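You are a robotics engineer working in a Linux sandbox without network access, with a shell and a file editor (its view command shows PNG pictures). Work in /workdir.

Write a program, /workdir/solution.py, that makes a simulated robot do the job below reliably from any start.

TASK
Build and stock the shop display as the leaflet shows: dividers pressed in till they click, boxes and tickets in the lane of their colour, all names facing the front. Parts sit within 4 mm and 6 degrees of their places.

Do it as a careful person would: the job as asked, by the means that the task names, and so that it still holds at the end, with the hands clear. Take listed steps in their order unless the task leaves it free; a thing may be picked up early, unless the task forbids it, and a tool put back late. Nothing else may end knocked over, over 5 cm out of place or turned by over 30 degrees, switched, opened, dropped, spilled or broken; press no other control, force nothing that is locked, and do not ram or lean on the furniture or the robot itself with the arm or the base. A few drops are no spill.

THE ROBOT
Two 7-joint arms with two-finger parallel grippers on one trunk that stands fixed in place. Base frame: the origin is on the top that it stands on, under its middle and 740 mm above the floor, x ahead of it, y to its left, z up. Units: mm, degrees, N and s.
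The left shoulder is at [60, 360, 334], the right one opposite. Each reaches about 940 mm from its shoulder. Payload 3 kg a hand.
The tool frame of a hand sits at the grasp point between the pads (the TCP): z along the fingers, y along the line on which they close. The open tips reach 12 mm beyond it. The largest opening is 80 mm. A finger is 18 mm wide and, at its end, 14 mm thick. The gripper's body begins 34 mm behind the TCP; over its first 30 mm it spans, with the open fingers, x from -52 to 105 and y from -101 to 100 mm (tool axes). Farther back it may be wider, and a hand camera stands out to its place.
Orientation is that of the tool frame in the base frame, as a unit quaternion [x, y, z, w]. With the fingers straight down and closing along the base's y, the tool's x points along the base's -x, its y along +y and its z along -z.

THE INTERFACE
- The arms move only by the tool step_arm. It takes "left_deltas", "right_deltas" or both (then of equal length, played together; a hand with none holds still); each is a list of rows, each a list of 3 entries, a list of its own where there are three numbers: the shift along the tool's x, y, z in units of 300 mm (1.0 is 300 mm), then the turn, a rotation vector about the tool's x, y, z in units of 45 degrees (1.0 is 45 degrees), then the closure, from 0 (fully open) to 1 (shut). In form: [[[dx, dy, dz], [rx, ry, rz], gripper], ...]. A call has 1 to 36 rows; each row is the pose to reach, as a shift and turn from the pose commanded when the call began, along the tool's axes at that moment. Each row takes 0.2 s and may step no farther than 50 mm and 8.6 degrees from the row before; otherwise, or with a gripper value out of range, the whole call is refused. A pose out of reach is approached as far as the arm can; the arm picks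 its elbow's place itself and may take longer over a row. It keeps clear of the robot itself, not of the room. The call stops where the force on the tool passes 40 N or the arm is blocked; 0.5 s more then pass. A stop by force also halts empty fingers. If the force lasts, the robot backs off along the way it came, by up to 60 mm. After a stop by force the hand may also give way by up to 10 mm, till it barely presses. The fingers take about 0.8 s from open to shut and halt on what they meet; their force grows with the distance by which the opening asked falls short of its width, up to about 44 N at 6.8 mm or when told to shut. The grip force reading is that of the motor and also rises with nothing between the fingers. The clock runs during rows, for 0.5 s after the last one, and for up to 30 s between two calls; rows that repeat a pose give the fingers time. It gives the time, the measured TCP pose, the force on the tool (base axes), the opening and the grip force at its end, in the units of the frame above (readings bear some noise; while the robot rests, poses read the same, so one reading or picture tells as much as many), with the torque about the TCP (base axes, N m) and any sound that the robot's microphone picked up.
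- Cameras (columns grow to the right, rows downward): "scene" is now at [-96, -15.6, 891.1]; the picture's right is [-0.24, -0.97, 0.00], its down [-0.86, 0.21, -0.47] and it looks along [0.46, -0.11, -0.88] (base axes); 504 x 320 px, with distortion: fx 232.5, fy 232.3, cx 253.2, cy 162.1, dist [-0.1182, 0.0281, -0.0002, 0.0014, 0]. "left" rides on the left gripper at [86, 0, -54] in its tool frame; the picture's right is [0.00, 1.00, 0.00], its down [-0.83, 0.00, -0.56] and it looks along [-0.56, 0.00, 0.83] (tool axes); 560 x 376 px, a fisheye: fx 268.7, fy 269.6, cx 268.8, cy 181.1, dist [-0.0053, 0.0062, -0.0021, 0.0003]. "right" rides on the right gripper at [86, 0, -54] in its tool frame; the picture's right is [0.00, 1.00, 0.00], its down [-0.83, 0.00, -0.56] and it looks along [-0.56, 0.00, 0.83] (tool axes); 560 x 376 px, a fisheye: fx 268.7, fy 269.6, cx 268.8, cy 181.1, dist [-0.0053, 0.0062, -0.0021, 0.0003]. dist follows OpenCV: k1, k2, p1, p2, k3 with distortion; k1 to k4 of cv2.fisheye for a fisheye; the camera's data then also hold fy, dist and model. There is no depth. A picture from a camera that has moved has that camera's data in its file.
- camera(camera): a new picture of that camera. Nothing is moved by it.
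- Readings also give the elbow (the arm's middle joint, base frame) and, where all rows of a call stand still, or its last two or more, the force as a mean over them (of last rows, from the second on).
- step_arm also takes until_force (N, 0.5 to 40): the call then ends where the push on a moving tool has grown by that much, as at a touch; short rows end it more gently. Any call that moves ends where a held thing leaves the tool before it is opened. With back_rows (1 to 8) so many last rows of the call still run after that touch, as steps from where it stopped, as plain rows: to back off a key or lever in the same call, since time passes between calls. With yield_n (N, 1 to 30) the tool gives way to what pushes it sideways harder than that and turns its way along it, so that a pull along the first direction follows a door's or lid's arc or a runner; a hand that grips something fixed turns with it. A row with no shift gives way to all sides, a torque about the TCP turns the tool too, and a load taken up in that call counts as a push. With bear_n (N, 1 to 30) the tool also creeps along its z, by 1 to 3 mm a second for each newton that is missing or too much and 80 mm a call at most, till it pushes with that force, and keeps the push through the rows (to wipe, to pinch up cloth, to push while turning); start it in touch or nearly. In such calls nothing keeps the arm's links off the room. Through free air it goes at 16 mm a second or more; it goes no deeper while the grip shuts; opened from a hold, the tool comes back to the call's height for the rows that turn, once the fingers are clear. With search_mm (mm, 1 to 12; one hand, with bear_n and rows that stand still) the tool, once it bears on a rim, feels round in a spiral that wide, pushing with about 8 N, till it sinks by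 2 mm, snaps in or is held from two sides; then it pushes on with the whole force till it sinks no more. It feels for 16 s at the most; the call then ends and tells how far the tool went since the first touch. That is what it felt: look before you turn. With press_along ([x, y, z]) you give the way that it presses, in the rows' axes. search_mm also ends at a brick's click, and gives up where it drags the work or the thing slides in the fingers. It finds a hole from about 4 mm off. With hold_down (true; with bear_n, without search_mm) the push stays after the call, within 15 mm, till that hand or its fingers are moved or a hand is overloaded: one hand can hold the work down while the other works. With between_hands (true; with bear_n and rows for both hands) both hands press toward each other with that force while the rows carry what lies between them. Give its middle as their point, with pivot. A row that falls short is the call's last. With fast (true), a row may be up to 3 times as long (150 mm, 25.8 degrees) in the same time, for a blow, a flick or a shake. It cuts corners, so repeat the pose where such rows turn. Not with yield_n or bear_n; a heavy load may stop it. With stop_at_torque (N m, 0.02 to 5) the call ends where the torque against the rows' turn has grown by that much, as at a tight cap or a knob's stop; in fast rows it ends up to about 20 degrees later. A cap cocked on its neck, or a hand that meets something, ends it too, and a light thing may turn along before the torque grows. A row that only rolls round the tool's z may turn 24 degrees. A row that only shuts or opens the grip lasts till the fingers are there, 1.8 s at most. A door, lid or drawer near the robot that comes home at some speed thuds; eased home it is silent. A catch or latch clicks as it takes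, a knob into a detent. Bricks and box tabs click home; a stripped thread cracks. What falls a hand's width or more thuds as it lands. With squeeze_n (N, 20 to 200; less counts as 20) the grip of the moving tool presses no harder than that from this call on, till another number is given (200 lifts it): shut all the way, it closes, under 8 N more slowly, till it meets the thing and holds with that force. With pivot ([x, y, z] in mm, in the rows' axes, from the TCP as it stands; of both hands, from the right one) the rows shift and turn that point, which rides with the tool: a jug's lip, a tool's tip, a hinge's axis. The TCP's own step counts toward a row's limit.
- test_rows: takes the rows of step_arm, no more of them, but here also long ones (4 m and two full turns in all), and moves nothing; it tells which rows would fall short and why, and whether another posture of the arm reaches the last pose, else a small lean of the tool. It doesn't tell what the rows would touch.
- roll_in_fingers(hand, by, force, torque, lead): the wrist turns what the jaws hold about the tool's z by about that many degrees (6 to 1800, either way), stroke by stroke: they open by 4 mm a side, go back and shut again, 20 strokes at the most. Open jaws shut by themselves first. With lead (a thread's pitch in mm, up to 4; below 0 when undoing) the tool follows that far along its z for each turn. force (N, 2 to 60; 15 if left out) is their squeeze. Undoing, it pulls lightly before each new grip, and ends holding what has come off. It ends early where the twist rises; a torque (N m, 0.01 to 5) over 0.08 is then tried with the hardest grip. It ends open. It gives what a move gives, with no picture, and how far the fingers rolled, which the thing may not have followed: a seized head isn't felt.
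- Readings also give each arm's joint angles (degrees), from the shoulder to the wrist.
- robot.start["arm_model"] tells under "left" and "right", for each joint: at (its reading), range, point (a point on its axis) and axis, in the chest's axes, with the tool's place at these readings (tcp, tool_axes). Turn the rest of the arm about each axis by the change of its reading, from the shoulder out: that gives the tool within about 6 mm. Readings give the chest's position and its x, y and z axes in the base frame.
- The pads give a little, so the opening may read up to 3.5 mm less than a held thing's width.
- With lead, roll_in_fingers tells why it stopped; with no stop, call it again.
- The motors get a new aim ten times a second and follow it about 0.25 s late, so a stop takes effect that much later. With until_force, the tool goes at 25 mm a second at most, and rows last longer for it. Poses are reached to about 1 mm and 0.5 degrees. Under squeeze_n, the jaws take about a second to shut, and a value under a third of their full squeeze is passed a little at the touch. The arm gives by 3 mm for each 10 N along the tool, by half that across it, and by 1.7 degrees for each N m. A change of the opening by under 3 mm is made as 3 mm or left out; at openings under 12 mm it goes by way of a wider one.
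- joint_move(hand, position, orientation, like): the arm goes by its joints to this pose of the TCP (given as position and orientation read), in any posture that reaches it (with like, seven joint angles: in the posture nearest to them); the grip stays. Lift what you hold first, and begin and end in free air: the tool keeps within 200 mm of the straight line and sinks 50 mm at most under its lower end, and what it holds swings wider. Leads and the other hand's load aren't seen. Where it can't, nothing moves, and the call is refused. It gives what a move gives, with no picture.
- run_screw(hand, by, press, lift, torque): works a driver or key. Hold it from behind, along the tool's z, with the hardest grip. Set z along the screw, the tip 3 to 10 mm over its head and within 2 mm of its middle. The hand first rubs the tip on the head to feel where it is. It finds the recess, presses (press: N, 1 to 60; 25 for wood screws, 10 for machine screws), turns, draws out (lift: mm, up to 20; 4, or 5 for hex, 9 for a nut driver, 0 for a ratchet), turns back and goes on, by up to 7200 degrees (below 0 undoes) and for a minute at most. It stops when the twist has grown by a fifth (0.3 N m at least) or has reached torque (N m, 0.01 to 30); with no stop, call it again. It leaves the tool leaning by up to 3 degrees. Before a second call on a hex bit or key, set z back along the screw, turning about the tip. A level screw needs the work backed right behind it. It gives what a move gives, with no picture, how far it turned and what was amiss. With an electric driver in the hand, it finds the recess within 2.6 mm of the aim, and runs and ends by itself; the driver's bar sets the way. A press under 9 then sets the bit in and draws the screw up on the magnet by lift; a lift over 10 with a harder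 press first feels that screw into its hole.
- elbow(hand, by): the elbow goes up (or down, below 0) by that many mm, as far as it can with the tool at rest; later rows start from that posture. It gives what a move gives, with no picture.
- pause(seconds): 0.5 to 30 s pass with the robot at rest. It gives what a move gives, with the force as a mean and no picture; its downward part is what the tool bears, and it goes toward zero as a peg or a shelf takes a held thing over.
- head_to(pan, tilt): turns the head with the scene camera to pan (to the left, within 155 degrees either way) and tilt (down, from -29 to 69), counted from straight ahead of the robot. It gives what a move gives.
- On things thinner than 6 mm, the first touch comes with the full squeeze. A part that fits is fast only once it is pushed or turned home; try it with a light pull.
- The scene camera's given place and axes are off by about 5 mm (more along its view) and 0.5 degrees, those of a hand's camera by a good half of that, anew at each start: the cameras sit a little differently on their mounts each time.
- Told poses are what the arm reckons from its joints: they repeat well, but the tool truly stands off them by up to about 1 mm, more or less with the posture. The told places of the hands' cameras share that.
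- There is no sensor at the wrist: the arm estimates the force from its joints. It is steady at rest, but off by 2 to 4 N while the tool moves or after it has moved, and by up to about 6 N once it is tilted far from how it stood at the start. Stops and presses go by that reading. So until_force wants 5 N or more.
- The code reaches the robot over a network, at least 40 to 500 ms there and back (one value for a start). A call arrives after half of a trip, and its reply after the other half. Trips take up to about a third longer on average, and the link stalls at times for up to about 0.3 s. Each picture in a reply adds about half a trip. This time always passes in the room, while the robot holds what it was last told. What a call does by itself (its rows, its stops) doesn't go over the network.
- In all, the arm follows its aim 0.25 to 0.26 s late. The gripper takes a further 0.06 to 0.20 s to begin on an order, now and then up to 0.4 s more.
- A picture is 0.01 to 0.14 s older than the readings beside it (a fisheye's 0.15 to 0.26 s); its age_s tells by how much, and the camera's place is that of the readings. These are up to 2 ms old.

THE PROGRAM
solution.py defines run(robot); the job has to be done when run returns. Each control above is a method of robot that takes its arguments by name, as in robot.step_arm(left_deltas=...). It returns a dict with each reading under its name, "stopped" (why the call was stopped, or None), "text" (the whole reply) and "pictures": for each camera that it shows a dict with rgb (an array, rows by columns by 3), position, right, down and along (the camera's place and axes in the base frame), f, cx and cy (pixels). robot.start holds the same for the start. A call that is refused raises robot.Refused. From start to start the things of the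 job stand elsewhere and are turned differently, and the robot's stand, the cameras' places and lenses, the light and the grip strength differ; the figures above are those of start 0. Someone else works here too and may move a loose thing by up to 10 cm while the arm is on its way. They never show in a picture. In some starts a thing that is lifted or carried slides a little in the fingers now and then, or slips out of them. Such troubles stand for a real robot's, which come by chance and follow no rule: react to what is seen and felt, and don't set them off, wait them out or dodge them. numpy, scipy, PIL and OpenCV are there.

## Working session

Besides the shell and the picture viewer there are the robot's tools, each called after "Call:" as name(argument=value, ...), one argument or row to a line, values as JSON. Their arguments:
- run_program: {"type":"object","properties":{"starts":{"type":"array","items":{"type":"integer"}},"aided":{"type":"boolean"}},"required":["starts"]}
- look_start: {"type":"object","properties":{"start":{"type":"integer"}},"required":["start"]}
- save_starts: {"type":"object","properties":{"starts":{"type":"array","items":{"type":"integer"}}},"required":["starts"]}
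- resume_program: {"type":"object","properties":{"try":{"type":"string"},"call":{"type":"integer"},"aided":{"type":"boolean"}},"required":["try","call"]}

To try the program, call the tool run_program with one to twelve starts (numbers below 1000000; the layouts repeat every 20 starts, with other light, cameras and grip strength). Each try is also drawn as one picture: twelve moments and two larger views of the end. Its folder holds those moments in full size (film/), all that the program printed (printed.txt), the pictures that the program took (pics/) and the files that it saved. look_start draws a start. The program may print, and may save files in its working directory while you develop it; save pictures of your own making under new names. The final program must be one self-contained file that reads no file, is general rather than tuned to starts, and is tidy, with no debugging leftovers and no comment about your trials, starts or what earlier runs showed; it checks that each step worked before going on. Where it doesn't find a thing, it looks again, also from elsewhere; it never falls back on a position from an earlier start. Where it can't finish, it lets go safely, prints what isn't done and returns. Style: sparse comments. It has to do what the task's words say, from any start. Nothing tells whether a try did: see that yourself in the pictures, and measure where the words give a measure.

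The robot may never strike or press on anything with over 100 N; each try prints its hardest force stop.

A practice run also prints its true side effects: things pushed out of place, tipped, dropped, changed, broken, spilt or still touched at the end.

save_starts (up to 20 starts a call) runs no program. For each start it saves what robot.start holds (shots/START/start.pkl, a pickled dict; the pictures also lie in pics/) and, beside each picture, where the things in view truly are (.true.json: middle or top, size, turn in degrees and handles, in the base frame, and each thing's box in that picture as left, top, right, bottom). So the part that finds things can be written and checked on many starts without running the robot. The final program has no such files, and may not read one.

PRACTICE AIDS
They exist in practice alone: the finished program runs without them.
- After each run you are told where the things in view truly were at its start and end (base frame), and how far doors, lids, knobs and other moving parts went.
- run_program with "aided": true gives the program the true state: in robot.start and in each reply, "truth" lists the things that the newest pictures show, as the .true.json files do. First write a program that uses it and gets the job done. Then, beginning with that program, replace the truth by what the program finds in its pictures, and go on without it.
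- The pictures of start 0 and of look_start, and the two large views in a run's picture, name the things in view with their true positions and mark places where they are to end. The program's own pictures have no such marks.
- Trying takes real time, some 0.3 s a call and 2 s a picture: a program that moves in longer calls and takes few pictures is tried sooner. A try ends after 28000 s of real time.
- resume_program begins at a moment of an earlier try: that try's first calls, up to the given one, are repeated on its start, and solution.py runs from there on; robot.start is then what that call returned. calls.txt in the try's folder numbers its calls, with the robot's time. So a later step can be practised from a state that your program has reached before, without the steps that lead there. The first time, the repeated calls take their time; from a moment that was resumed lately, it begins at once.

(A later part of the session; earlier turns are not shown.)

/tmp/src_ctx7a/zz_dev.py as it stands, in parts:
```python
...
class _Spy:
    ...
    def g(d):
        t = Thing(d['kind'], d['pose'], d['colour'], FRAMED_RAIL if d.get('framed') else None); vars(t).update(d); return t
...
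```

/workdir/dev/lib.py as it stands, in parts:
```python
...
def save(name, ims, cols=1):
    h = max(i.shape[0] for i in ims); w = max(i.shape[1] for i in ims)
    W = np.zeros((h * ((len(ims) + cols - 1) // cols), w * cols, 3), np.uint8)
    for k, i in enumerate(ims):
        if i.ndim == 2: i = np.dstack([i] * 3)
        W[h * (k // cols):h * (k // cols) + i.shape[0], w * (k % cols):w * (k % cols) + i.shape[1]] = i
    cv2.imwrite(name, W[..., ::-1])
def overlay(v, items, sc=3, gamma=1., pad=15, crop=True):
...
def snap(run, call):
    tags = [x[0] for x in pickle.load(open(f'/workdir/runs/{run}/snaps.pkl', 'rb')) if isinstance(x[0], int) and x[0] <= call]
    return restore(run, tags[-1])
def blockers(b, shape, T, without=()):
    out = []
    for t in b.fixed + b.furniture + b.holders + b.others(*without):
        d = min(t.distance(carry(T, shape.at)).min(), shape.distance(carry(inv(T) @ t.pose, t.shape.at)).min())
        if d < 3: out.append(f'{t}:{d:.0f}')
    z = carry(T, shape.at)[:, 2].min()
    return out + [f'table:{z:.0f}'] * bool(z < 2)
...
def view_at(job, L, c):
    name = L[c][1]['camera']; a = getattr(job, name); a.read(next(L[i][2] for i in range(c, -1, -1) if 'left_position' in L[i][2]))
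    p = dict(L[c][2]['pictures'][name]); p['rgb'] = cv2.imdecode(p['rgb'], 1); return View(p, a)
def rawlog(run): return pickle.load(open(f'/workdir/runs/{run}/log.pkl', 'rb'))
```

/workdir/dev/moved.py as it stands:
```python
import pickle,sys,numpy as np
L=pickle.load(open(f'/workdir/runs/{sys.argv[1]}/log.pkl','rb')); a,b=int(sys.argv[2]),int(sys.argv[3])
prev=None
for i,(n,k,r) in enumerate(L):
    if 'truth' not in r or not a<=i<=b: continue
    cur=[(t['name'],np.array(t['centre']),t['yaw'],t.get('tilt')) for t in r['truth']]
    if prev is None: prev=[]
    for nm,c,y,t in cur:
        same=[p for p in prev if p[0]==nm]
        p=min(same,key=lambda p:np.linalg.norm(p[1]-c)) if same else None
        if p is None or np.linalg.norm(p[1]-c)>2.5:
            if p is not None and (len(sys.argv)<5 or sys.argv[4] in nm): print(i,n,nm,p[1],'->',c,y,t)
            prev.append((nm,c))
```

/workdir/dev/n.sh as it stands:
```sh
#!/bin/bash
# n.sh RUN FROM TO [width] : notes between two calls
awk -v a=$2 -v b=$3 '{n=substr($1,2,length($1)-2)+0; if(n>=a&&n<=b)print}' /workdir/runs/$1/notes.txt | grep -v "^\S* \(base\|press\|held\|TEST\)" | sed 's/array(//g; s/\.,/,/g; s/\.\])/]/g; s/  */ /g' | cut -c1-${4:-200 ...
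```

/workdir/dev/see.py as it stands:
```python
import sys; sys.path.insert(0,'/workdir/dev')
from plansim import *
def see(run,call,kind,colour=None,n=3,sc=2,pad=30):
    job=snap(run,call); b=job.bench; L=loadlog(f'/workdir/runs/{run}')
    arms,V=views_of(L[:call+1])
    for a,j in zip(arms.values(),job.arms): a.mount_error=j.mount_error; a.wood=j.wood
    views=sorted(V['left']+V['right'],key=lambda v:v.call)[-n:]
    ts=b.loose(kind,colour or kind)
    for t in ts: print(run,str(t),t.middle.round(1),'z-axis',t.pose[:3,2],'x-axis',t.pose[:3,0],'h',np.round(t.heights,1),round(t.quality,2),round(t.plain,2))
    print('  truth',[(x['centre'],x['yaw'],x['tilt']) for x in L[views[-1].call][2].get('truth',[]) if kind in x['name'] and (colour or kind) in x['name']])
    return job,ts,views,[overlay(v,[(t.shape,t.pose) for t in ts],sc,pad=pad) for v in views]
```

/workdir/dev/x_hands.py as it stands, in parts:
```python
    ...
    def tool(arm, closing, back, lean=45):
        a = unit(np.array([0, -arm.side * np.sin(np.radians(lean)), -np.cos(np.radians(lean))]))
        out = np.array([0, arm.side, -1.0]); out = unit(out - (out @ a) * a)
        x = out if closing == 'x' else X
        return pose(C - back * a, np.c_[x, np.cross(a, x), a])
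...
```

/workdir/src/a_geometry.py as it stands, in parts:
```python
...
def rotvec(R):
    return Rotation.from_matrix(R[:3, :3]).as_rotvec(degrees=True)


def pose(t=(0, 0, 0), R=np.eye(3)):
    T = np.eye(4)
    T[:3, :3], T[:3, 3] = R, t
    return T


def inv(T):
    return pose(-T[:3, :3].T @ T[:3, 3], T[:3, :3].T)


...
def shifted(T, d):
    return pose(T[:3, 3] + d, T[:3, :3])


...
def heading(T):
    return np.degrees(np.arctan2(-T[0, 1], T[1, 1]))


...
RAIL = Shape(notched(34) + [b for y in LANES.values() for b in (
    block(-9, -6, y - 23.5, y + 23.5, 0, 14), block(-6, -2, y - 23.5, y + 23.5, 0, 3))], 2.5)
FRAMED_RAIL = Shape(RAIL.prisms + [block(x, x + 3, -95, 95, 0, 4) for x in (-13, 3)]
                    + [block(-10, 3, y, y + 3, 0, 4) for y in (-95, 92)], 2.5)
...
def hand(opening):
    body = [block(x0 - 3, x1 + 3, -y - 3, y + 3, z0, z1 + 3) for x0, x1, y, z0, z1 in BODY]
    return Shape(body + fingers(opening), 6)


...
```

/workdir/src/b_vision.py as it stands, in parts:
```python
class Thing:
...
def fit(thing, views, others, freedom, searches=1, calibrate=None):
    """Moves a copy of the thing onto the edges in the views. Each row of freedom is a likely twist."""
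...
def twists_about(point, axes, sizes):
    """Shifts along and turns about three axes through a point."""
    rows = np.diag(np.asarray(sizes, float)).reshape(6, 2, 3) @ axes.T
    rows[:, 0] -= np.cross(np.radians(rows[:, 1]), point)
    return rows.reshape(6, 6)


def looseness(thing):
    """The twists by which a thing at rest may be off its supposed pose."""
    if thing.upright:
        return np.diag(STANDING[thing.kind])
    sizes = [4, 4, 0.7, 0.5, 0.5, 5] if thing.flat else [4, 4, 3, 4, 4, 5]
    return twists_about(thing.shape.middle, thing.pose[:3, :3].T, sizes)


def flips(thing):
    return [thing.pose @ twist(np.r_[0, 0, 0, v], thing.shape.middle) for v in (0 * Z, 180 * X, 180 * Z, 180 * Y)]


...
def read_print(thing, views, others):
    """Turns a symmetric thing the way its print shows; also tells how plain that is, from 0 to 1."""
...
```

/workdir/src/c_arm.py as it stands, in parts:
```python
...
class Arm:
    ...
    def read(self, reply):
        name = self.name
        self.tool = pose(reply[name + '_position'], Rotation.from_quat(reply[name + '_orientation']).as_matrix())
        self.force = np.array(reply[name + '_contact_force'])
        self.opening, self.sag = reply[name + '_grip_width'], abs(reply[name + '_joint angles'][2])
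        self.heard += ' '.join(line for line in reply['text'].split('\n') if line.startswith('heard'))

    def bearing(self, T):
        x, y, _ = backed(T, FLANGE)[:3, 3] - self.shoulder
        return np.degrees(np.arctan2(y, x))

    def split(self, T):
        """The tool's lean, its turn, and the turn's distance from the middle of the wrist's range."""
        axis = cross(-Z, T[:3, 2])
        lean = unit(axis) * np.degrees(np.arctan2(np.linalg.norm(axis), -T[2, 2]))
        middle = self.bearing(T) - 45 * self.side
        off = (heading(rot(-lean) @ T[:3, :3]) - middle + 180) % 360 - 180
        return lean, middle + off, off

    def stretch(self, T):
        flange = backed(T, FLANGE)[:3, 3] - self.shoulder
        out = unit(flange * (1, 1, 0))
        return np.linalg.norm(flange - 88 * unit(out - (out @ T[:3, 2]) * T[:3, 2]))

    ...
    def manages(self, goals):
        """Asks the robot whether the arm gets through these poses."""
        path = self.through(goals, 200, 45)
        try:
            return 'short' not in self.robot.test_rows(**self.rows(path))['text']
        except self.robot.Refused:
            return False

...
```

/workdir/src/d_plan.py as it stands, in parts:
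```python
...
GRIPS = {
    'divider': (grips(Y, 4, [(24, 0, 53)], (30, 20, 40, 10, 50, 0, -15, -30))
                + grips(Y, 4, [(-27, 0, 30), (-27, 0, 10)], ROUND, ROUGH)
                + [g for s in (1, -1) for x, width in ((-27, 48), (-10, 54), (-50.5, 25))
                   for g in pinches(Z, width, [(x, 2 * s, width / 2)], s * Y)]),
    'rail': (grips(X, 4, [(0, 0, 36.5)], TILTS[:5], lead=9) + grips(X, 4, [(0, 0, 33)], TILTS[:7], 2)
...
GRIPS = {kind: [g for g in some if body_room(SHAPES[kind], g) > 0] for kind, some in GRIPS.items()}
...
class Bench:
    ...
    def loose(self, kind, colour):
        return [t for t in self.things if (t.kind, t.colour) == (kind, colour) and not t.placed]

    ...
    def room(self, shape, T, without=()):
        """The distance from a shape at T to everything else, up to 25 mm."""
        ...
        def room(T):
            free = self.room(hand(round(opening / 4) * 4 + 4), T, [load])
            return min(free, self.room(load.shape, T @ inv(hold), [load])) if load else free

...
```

View /tmp/a.png

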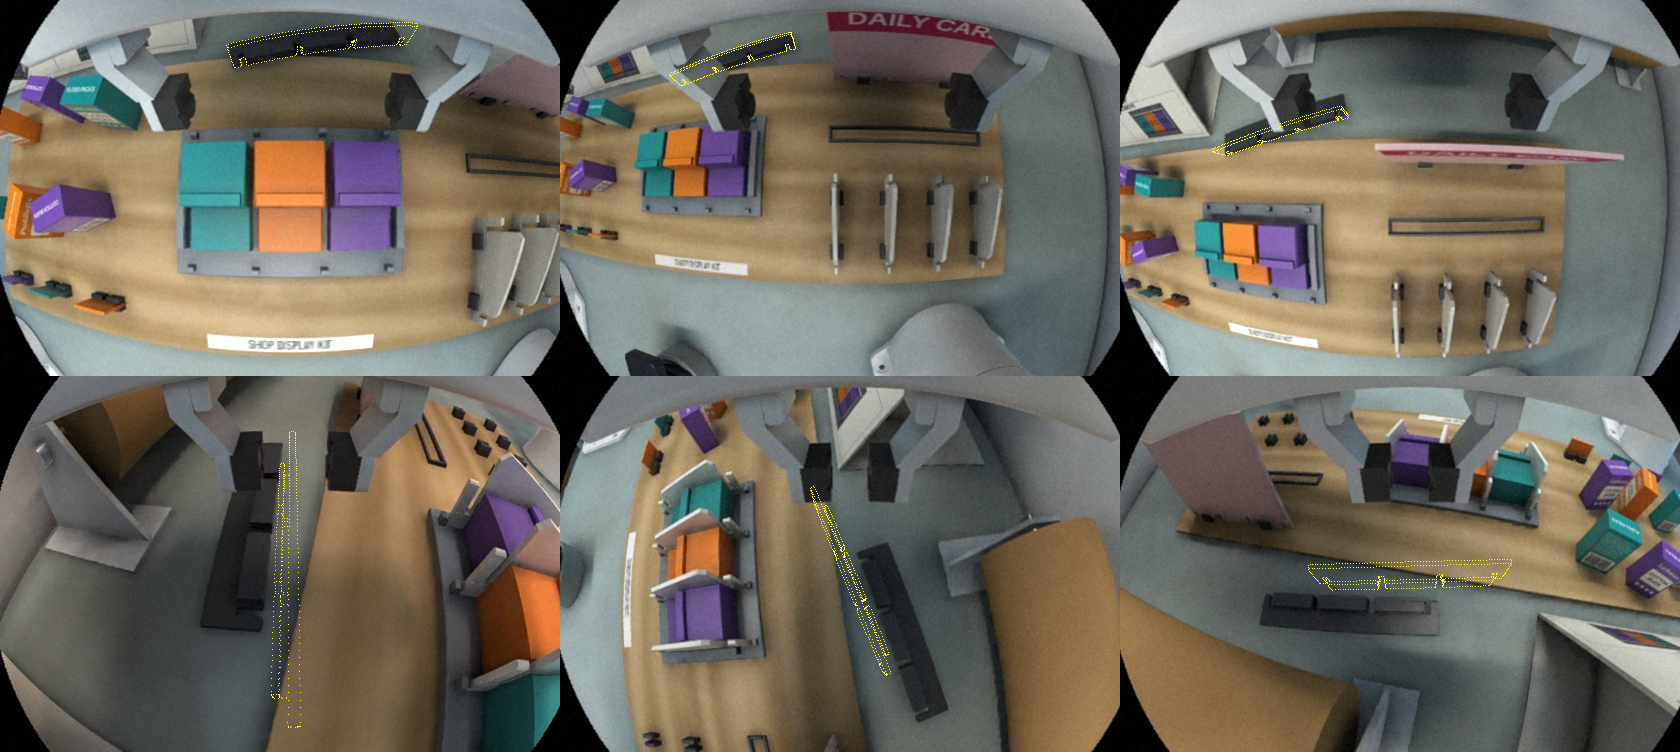

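```bash
cd /workdir && for s in 84 71 83 82 81; do echo == $s; grep "ticket" runs/033_start$s/notes.txt | grep "plan\|TROUBLE\|confirm" | sed 's/array(//g; s/\.0,/,/g; s/\.0\]/]/g; s/  */ /g; s/ ticket//g' | cut -c1-210 | head -14; done
```

```text
== 84
[408] plan [('orange', 'right', [-5, 0, 44], 40, [307, 11, 29])] 1
[429] confirm orange [0.35 0.25 0.2 ] [ 0. 0.03 -1.59] 0.8 69 <err [-0.6 0.9 -0.7] yaw -2 tilt 0> <err [-0.9 0.7 -0.9] yaw -0 tilt 0>
[433] plan [('teal', 'right', [-5, 0, 44], 40, [253, 270, 9])] 3
[468] plan [('teal', 'right', [-5, 0, 44], 40, [307, 65, 29])] 10
[490] confirm teal [0.71 0.26 0.23] [ 0. 0.06 -0.53] 0.92 70 <err [-0. 0.9 -0.7] yaw -1 tilt 0> <err [-0.7 0.7 -0.9] yaw -0 tilt 0>
[500] plan [('purple', 'right', [0, 0, 34], 40, [254, 270, 9])] 12
[535] plan [('purple', 'right', [-5, 0, 44], 40, [307, -43, 29])] 10
[557] confirm purple [0.46 0.46 0.21] [-0.01 0.04 0.85] 0.82 69 <err [-0.6 1.1 -0.6] yaw 1 tilt 0> <err [-1.1 0.7 -0.8] yaw -0 tilt 0>
== 71
[493] plan [('orange', 'left', [-6, 0, 43], 40, [307, -139, 30])] 9
[514] confirm orange [0. 0. 0.] [0. 0. 0.] 0.0 0 <err [0.1 1.3 0. ] yaw -0 tilt 4> <err [0.1 1.3 0. ] yaw -0 tilt 4>
[531] confirm orange [ 1.43 -0.91 0.27] [-0.01 0.1 0.59] 0.5 123 <err [1.6 0.4 0.3] yaw 0 tilt 4> <err [0.1 1.3 0. ] yaw -0 tilt 4>
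[533] plan [('teal', 'right', [-6, 0, 43], 40, [307, -85, 30])] 1
[555] confirm teal [0. 0. 0.] [0. 0. 0.] 0.0 0 <err [-0.6 1.3 0. ] yaw -0 tilt 0> <err [-0.6 1.3 0. ] yaw -0 tilt 0>
[566] confirm teal [ 0.81 -0.98 0.16] [ 0.02 -0.01 0.83] 0.85 110 <err [0.2 0.3 0.2] yaw 1 tilt 0> <err [-0.6 1.3 0. ] yaw -0 tilt 0>
[578] plan [('purple', 'right', [-4, 0, 44], 40, [253, 200, 9])] 19
[610] plan [('purple', 'left', [-6, 0, 43], 40, [307, -193, 30])] 1
[632] confirm purple [ 1.64 -1.04 0.29] [ 0. 0.05 -0.19] 0.87 70 <err [0.5 0.3 0.4] yaw -0 tilt 0> <err [-1.1 1.3 0.1] yaw -0 tilt 0>
== 83
[377] plan [('orange', 'right', [-5, 0, 44], 40, [203, 91, 9])] 22
[409] plan [('orange', 'left', [-5, 0, 44], 40, [257, -89, 30])] 2
[436] plan [('teal', 'right', [-6, 0, 43], 40, [257, -35, 30])] 12
[457] confirm teal [0. 0. 0.] [0. 0. 0.] 0.0 0 <err [0.1 0.7 0.3] yaw -0 tilt 0> <err [0.1 0.7 0.3] yaw -0 tilt 0>
[468] confirm teal [-0.81 -0.15 0.04] [0. 0. 0.5] 0.95 113 <err [-0.7 0.6 0.3] yaw 0 tilt 0> <err [0.1 0.7 0.3] yaw -0 tilt 0>
[480] plan [('purple', 'right', [0, 0, 34], 40, [202, 171, 9])] 22
[524] plan [('purple', 'left', [-7, 0, 42], 40, [257, -143, 30])] 2
[547] confirm purple [ 0.77 -0.39 -0.01] [ 0. 0.01 -0.05] 0.85 28 <err [0.5 0.3 0.1] yaw -0 tilt 0> <err [-0.2 0.7 0.1] yaw -0 tilt 0>
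== 82
[425] plan [('orange', 'right', [-6, 0, 43], 40, [258, -40, 30])] 1
[446] confirm orange [0. 0. 0.] [0. 0. 0.] 0.0 0 <err [21.2 0.7 23. ] yaw -0 tilt 114> <err [21.2 0.7 23. ] yaw -0 tilt 114>
[459] confirm orange [5.54 3.64 0.1 ] [-0.01 0.03 -0.02] 0.46 171 <err [26.8 4.4 23.1] yaw -0 tilt 114> <err [21.2 0.7 23. ] yaw -0 tilt 114>
[459] TROUBLE the orange does not sit right
[482] plan [('teal', 'right', [0, 0, 34], 40, [203, 219, 9])] 19
[513] plan [('teal', 'right', [-5, 0, 44], 40, [258, 14, 29])] 9
[535] confirm teal [ 1.95 -3.75 0.13] [ 0.03 0.15 -1.2 ] 0.48 106 <err [23.4 -4. 23. ] yaw -1 tilt 114> <err [21.5 -0.3 22.9] yaw -0 tilt 114>
[545] confirm teal [5.14 3.56 0.02] [-0.01 -0.01 -0.21] 0.54 280 <err [26.6 3.3 22.9] yaw -0 tilt 114> <err [21.5 -0.3 22.9] yaw -0 tilt 114>
[545] TROUBLE the teal does not sit right
[568] plan [('purple', 'right', [0, 0, 34], 40, [204, 139, 9])] 22
[606] plan [('purple', 'left', [-4, 0, 44], 40, [258, -94, 30])] 10
[619] TROUBLE the purple is not where it was
== 81
[340] plan [('orange', 'right', [-5, 0, 44], 40, [257, 10, 30])] 1
[368] confirm orange [-3.96 -2.49 -0.14] [ 0.01 -0.08 1.43] 0.05 106 <err [-14.3 -1.1 -8.1] yaw 1 tilt 0> <err [-10.3 1.4 -8. ] yaw 0 tilt 0>
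[381] confirm orange [0.44 4.04 0.1 ] [-0. 0.03 -0.22] 0.05 177 <err [-9.9 5.5 -7.9] yaw -0 tilt 0> <err [-10.3 1.4 -8. ] yaw 0 tilt 0>
[381] TROUBLE the orange does not sit right
[396] plan [('teal', 'right', [0, 0, 34], 40, [202, 191, 9])] 2
[435] plan [('teal', 'right', [-5, 0, 44], 40, [257, 64, 29])] 12
[456] confirm teal [0.21 0.5 0.15] [0. 0.01 0.1 ] 0.88 68 <err [-1.1 -0.1 0. ] yaw 0 tilt 0> <err [-1.4 -0.6 -0.1] yaw 0 tilt 0>
[467] plan [('purple', 'left', [0, 0, 34], 40, [202, 270, 9])] 14
[502] plan [('purple', 'right', [0, 0, 34], 40, [202, 191, 9])] 12
[542] plan [('purple', 'right', [-5, 0, 44], 40, [257, -44, 30])] 12
[563] confirm purple [-0.35 0.15 0.19] [-0. 0.02 -0.02] 0.93 68 <err [-0.7 0.6 0.4] yaw -0 tilt 0> <err [-0.3 0.4 0.2] yaw 0 tilt 0>
[586] plan [('orange', 'right', [0, 0, 34], 40, [202, 191, 9])] 13
[602] TROUBLE the orange is not where it was
```

```bash
cd /workdir && dev/n.sh 033_start83 409 436 200; dev/n.sh 033_start83 547 600 200 | head -5; dev/n.sh 033_start82 562 625 220; python dev/moved.py 033_start82 570 625 "purple price"; cat > /tmp/v.py <<'E'
import sys; sys.path.insert(0,'/workdir/dev')
from see import *
job,ts,views,ims=see('033_start83',435,'ticket','orange',3,4,25)
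why(job,ts[0])
save('/tmp/a.png',ims,3)
E
python /tmp/v.py
```

```text
[409] plan [('orange ticket', 'left', [-5.0, 0.0, 44.0], 40, [257.0, -89.0, 30.0])] 2
[412] pick orange ticket left [-5.17 0. 43.88] [ 12. 0. 179.] moved [-0.31 -0.11 -0.12] [ 0. 0.01 -0.08] 0.93 62 <err [0.2 0. 0.1] yaw -0 tilt 0>
[415] grasp orange ticket left 40 39.1 [0.1 2.6 0.3] <err [ 0.2 -1. 0.1] yaw -0 tilt 0>
[418] STOP stopped in row 15 (left hand): the held thing left the tool; the commanded pose is now the measured one
[418] TROUBLE stopped in row 15 (left hand): the held thing left the tool
[429] stock [('teal ticket', [203, 171, 28], 0, 0.91, 0.69), ('orange ticket', [187, 46, 29], 157, 0.75, 0.3)]
[429] STEP ('ticket', 'teal', (-45.7, 54.0, 13)) 1
[436] plan [('teal ticket', 'right', [-6.0, 0.0, 43.0], 40, [257.0, -35.0, 30.0])] 12
[547] confirm purple ticket [ 0.77 -0.39 -0.01] [ 0. 0.01 -0.05] 0.85 28 <err [0.5 0.3 0.1] yaw -0 tilt 0> <err [-0.2 0.7 0.1] yaw -0 tilt 0>
[547] STEP ('ticket', 'orange', (-45.7, 0.0, 13)) 3
[547] TROUBLE no hand can get at it
[564] stock [('orange ticket', [187, 46, 29], 157, 0.75, 0.3)]
[564] STEP ('ticket', 'orange', (-45.7, 0.0, 13)) 4
[568] plan [('purple ticket', 'right', [0.0, 0.0, 34.0], 40, [204.0, 139.0, 9.0])] 22
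[571] pick purple ticket right [ 0. 0. 34.] [ 0. 60. -0.] moved [1.51 1.23 0. ] [-0.01 0.04 -0.54] 0.8 38 <err [ 1. -0.7 0. ] yaw -1 tilt 0>
[574] grasp purple ticket right 40 39.5 [ 2.6 -1.2 1.4] <err [1. 0.3 0. ] yaw -0 tilt 0>
[579] hold purple ticket ([0.5, -0.0, -0.2], [0.0, 0.0, -0.0], 0.62, 27) ([2.1, -0.0, -15.4], [-0.0, -3.0, -0.0], 0.92, 46)
[581] lower ticket True 1.0 [ 2.7 2.4 -0.4] 
[583] STEP ('ticket', 'purple', (-45.7, -54.0, 13)) 2
[583] TROUBLE no free way for the right hand
[585] STEP ('ticket', 'orange', (-45.7, 0.0, 13)) 2
[585] TROUBLE no hand can get at it
[587] STEP ('ticket', 'teal', (-45.7, 54.0, 13)) 3
[587] TROUBLE no hand can get at it
[599] stock [('teal ticket', [264, 17, 41], 0, 0.62, 1.0), ('orange ticket', [264, -37, 41], 0, 0.62, 0.88), ('purple ticket', [204, 139, 28], 180, 0.69, 1.0)]
[599] STEP ('ticket', 'purple', (-45.7, -54.0, 13)) 3
[606] plan [('purple ticket', 'left', [-4.0, 0.0, 44.0], 40, [258.0, -94.0, 30.0])] 10
[609] pick purple ticket left [-4.4 0. 43.64] [ 22. 0. 178.] moved [ 0.46 -1.34 -0.01] [ 0. 0.01 -0.13] 0.02 62 <err [-17.6 -1.2 10. ] yaw -1 tilt 112>
[619] TROUBLE the purple ticket is not where it was
575 step_arm purple price ticket [203. 300.  28.] -> [203. 299.  50.] -90.0 0
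577 step_arm purple price ticket [203. 299.  50.] -> [340. 226.  65.] 68.0 29
578 step_arm purple price ticket [203. 299.  50.] -> [203. 140.  60.] 90.0 1
581 step_arm purple price ticket [203. 140.  60.] -> [202. 139.  40.] 91.0 3
582 step_arm purple price ticket [202. 139.  40.] -> [222. 139.  18.] 91.0 112
033_start83 orange ticket [187.5  45.8  29.3] z-axis [-0.92  0.38  0.  ] x-axis [-0.38 -0.91 -0.14] h [ 9.3 49.4] 0.75 0.3
  truth [([187.0, 43.0, 29.0], 179.0, 90)]
```

View /tmp/a.png

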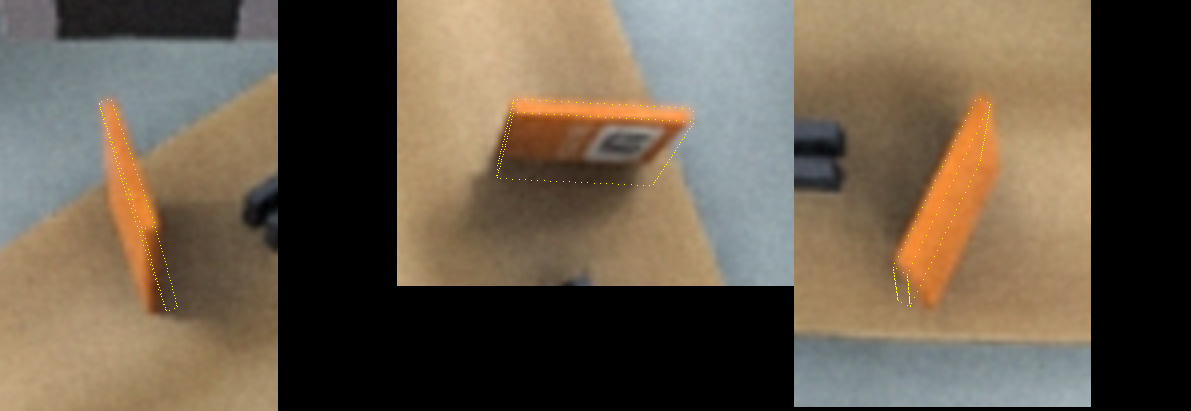

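```bash
cd /workdir && cat > /tmp/v.py <<'E'
import sys; sys.path.insert(0,'/workdir/dev')
from lib import *
run='033_start82'; L=rawlog(run); job=snap(run,583); b=job.bench; a=job.right
print(a.aim[:3,3], a.aim[:3,2], a.asked, b.room(hand(52),a.aim), blockers(b,hand(52),a.aim), a.stretch(a.aim), a.bearing(a.aim))
for z in (0,20,50,100,150,200,250):
    T=shifted(a.aim,Z*z); print(z, round(b.room(hand(52),T)), blockers(b,hand(52),T), round(a.stretch(T)))
for c in range(580,590): print(c,L[c][0],L[c][2].get('text','')[:200].replace('\n',' | ') if L[c][0]=='test_rows' else '')
E
python /tmp/v.py; grep "^\[58[0-9]\]" runs/033_start82/notes.txt | cut -c1-200
```

```text
[203.  139.2 114.2] [ 0.84  0.   -0.54] 49.5 19.03247365473034 [] 425.50024061246063 93.56015830892478
0 19 [] 426
20 19 [] 421
50 19 [] 416
100 19 [] 412
150 19 [] 415
200 19 [] 423
250 19 [] 437
580 step_arm 
581 step_arm 
582 step_arm 
583 step_arm 
584 step_arm 
585 step_arm 
586 step_arm 
587 step_arm 
588 step_arm 
589 step_arm 
[581] lower ticket True 1.0 [ 2.7  2.4 -0.4] 
[583] STEP ('ticket', 'purple', (-45.7, -54.0, 13)) 2
[583] TROUBLE no free way for the right hand
[585] STEP ('ticket', 'orange', (-45.7, 0.0, 13)) 2
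[585] TROUBLE no hand can get at it
[587] STEP ('ticket', 'teal', (-45.7, 54.0, 13)) 3
[587] TROUBLE no hand can get at it
```

```bash
cd /workdir && cat > /tmp/v.py <<'E'
import sys; sys.path.insert(0,'/workdir/dev')
from lib import *
run='033_start76'; L=rawlog(run); job=snap(run,153); b=job.bench
r=b.loose('rail','rail')[0]; print(r.middle,heading(r.pose),r.shape is FRAMED_RAIL)
cs=[c for c in range(135,154) if L[c][0]=='camera'][-3:]; print(cs)
views=[view_at(job,L,c) for c in cs]
others=b.others(r)
out=[]
for T in flips(r)[::2]:
    for S in (RAIL,FRAMED_RAIL):
        f=fit(Thing('rail',T,'rail',S),views,others,looseness(r),2); out.append(f); print(f.middle,round(heading(f.pose)),S is FRAMED_RAIL,round(f.quality,2),round(f.evidence),round(f.seen))
save('/tmp/a.png',[overlay(v,[(f.shape,f.pose)],2,0.6) for f in (out[1],out[2]) for v in views],3)
E
python /tmp/v.py
```

```text
[ 366.31 -290.4    24.24] -5.004861806760337 False
[143, 147, 153]
[ 366.77 -290.16   25.46] -5 False 0.66 248 513
[ 369.62 -290.67   24.11] -3 True 0.41 9 786
[ 373.83 -290.89   25.57] 175 False 0.66 185 417
[ 371.73 -291.93   25.54] 175 True 0.65 266 669
```

View /tmp/a.png

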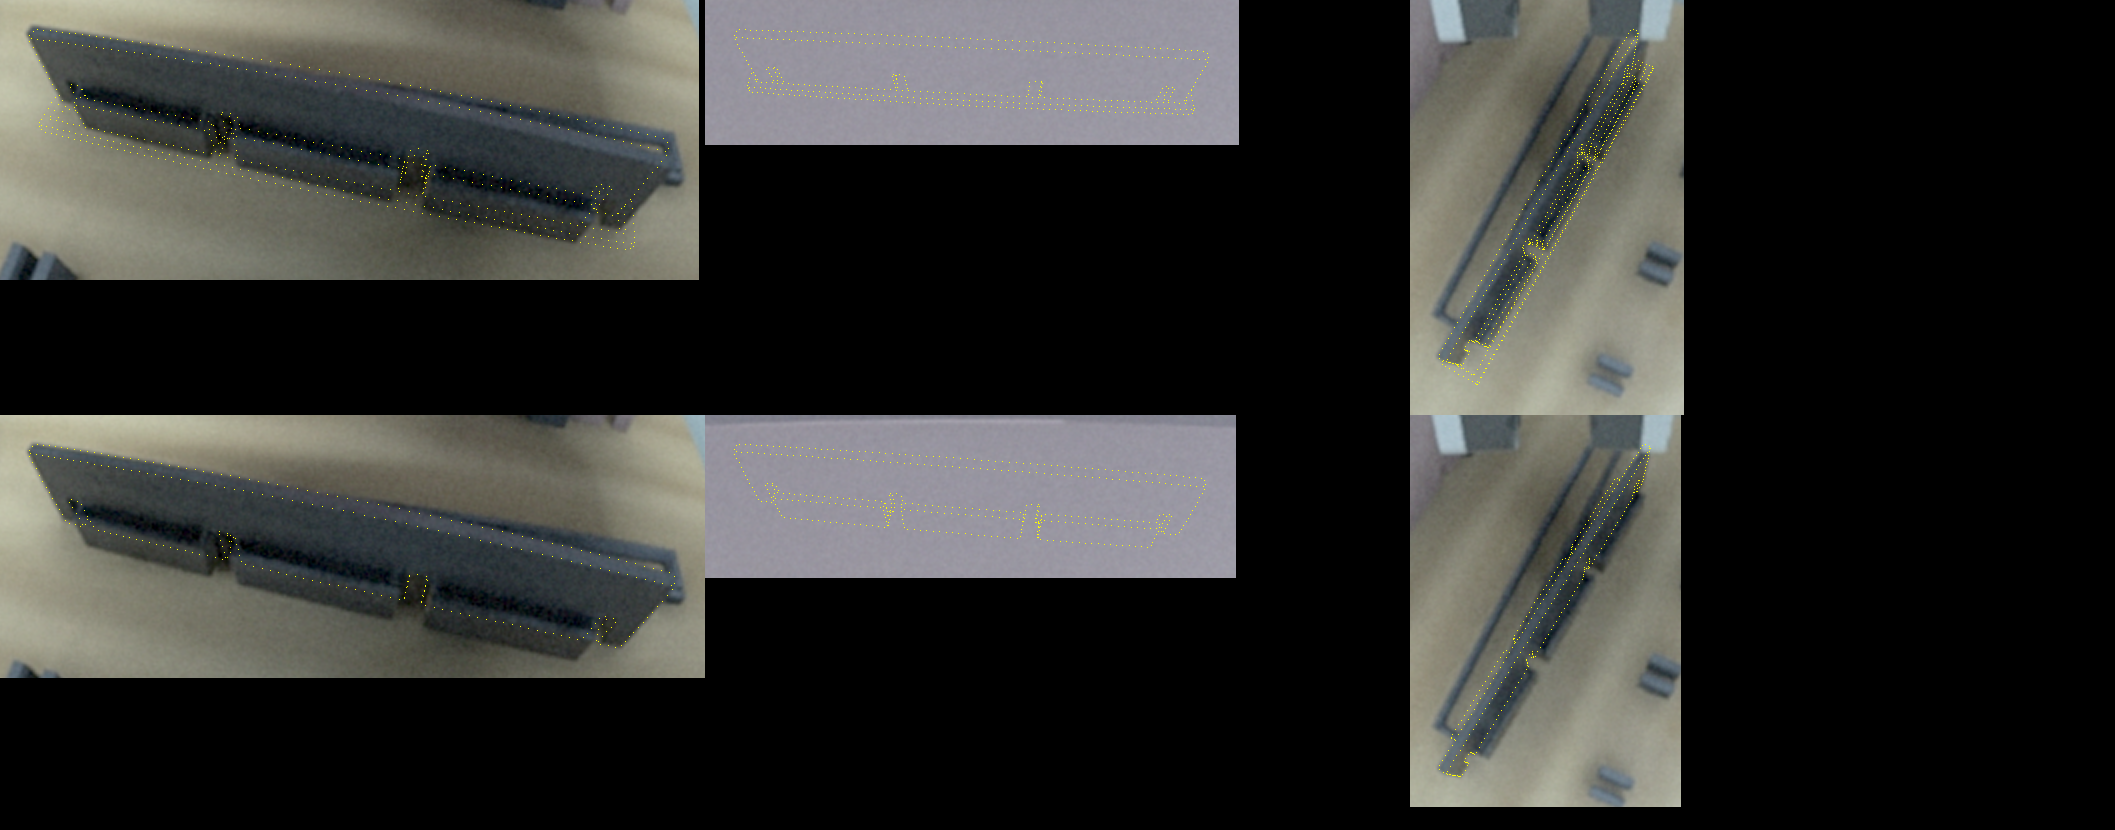

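```bash
cd /workdir && cat > /tmp/b.py <<'E'
import re,glob,numpy as np,collections
D=collections.defaultdict(list)
for f in sorted(glob.glob('runs/03[03]*/notes.txt')):
    if 'start80' in f or 'start87' in f: continue
    kind=None
    for l in open(f):
        if ' STEP ' in l: kind=l.split("'")[1]+('B' if '20.3' in l else '')
        m=re.search(r'\] base \[(.*?)\] \[(.*?)\] (\S+) (\S+)',l)
        if m: D[kind].append([*map(float,m[1].split()),float(m[2].split()[2]),float(m[3]),float(m[4])])
for k,v in D.items():
    v=np.array(v); print(k,len(v),'xyz,yaw sd',v[:,:4].std(0).round(2),'max',np.abs(v[:,:4]).max(0).round(1),'q',np.percentile(v[:,4],[0,10,50]).round(2),'seen',np.percentile(v[:,5],[0,10,50]).round())
E
python /tmp/b.py; grep "\] base" runs/033_start87/notes.txt | awk 'NR>10 && NR%9==0' | head -12 | cut -c1-100; grep "\] base" runs/033_start80/notes.txt | awk 'NR<12' | cut -c1-100
```

```text
divider 56 xyz,yaw sd [0.34 0.26 0.26 0.21] max [1.6 0.8 1.4 0.4] q [0.74 0.77 0.85] seen [262. 289. 312.]
rail 49 xyz,yaw sd [0.53 0.42 0.25 0.17] max [1.1 1.  1.2 0.5] q [0.53 0.63 0.75] seen [175. 195. 209.]
box 42 xyz,yaw sd [0.39 0.47 0.17 0.24] max [1.  1.4 0.4 0.9] q [0.64 0.7  0.81] seen [146. 168. 194.]
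boxB 43 xyz,yaw sd [0.42 0.41 0.14 0.26] max [1.1 1.3 0.3 1. ] q [0.58 0.69 0.8 ] seen [ 91.  95. 147.]
panel 19 xyz,yaw sd [0.3  0.63 0.07 0.2 ] max [1.1 1.3 0.2 0.4] q [0.27 0.61 0.79] seen [ 53. 108. 144.]
ticket 39 xyz,yaw sd [0.48 0.46 0.16 0.21] max [1.1 1.6 0.4 0.9] q [0.2  0.43 0.59] seen [44. 47. 87.]
[375] base [-0.7   0.38 -0.01] [-0.01  0.03 -0.23] 0.73 97
[439] base [-0.28  0.25  0.1 ] [-0.02  0.03 -0.2 ] 0.43 130
[515] base [-0.09  0.21  0.11] [-0.02  0.03 -0.26] 0.51 36
[562] base [-0.17  0.03  0.05] [-0.02  0.03 -0.26] 0.27 45
[640] base [ 0.41  0.96 -0.01] [-0.02  0.04 -0.39] 0.6 181
[685] base [-0.01  0.7  -0.07] [-0.02  0.05 -0.47] 0.5 170
[761] base [0.18 1.07 0.07] [-0.03  0.04 -0.26] 0.57 96
[839] base [ 1.33 -0.12 -0.02] [-0.02  0.05 -0.23] 0.73 36
[884] base [ 0.48 -0.08 -0.04] [-0.02  0.04 -0.25] 0.71 29
[974] base [ 0.27  1.12 -0.04] [-0.03  0.04 -0.36] 0.42 143
[1020] base [-0.83  0.97 -0.03] [-0.03  0.03 -0.3 ] 0.41 146
[1097] base [-0.05  0.49 -0.07] [-0.01  0.03 -0.26] 0.45 88
[75] base [-0.24 -0.47  0.72] [-0.08  0.08 -0.12] 0.85 367
[95] base [-0.48 -0.05  0.46] [-0.05  0.03  0.14] 0.82 298
[100] base [ 0.17 -0.57 -0.09] [-0.05  0.06 -0.02] 0.06 297
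[105] base [ 0.21 -1.55  0.01] [-0.04  0.06  0.01] 0.06 268
[110] base [ 0.17  0.51 -0.01] [-0.06  0.07 -0.05] 0.07 283
[321] base [0.45 0.5  0.19] [-0.06  0.07 -0.08] 0.14 334
[326] base [ 0.12 -0.01  0.08] [-0.06  0.07 -0.11] 0.15 337
[331] base [ 0.56  1.25 -0.07] [-0.06  0.07 -0.19] 0.15 322
[336] base [0.17 0.48 0.  ] [-0.06  0.06 -0.17] 0.14 338
[341] base [ 0.07 -0.44  0.07] [-0.05  0.07 -0.01] 0.14 336
[346] base [ 0.11 -0.75  0.02] [-0.04  0.07 -0.07] 0.15 337
```

```bash
cd /workdir && cat > /tmp/v.py <<'E'
import sys; sys.path.insert(0,'/workdir/dev')
from lib import *
run='033_start76'; L=rawlog(run); job=snap(run,640); b=job.bench
ims=[]
for c in (641,653,663):
    ims.append(np.ascontiguousarray(view_at(job,L,c).rgb[::-1,::-1]))
save('/tmp/a.png',ims,3)
v=view_at(job,L,653); g=[g for g in GRIPS['ticket'] if np.allclose(g.pose[:3,3],(12.5,0,19))]
for x in g:
    t=Thing('ticket',job.right.tool@inv(x.pose),'purple'); 
    job.right.read(L[652][2]); t.pose=job.right.tool@inv(x.pose)
    bar=[Thing('hand',job.right.tool,shape=hand(37))]
    s=fit(t,[v],bar,twists_about(t.shape.middle,np.eye(3),[1.5]*6)); p0=s.pose; pl=read_print(s,[v],bar); print(x.pose[:3,:3].round().tolist(),s.quality,pl,rotvec(inv(p0)@s.pose))
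print([(g.pose[:3,3].round().tolist(),g.pose[:3,0].round(1).tolist(),g.cost) for g in GRIPS['ticket'] if g.drop])
E
python /tmp/v.py
```

```text
[[0.0, 0.0, -1.0], [-1.0, 0.0, -0.0], [0.0, 1.0, -0.0]] 0.8275797903616509 0.6795015538437731 [180.  -0.   0.]
[[0.0, -0.0, -1.0], [1.0, -0.0, -0.0], [0.0, -1.0, -0.0]] 0.8340368928971925 0.6798859545196583 [0. 0. 0.]
[([-4.0, 0.0, 44.0], [-1.0, 0.0, -0.2], 0.5), ([-4.0, 0.0, 44.0], [1.0, -0.0, 0.2], 2.5), ([-6.0, 0.0, 43.0], [-0.9, 0.0, -0.3], 0.7), ([-6.0, 0.0, 43.0], [0.9, -0.0, 0.3], 2.7), ([-7.0, 0.0, 42.0], [-0.9, 0.0, -0.5], 1), ([-7.0, 0.0, 42.0], [0.9, -0.0, 0.5], 3), ([-5.0, 0.0, 44.0], [-1.0, 0.0, -0.1], 1.5), ([-5.0, 0.0, 44.0], [1.0, -0.0, 0.1], 3.5)]
```

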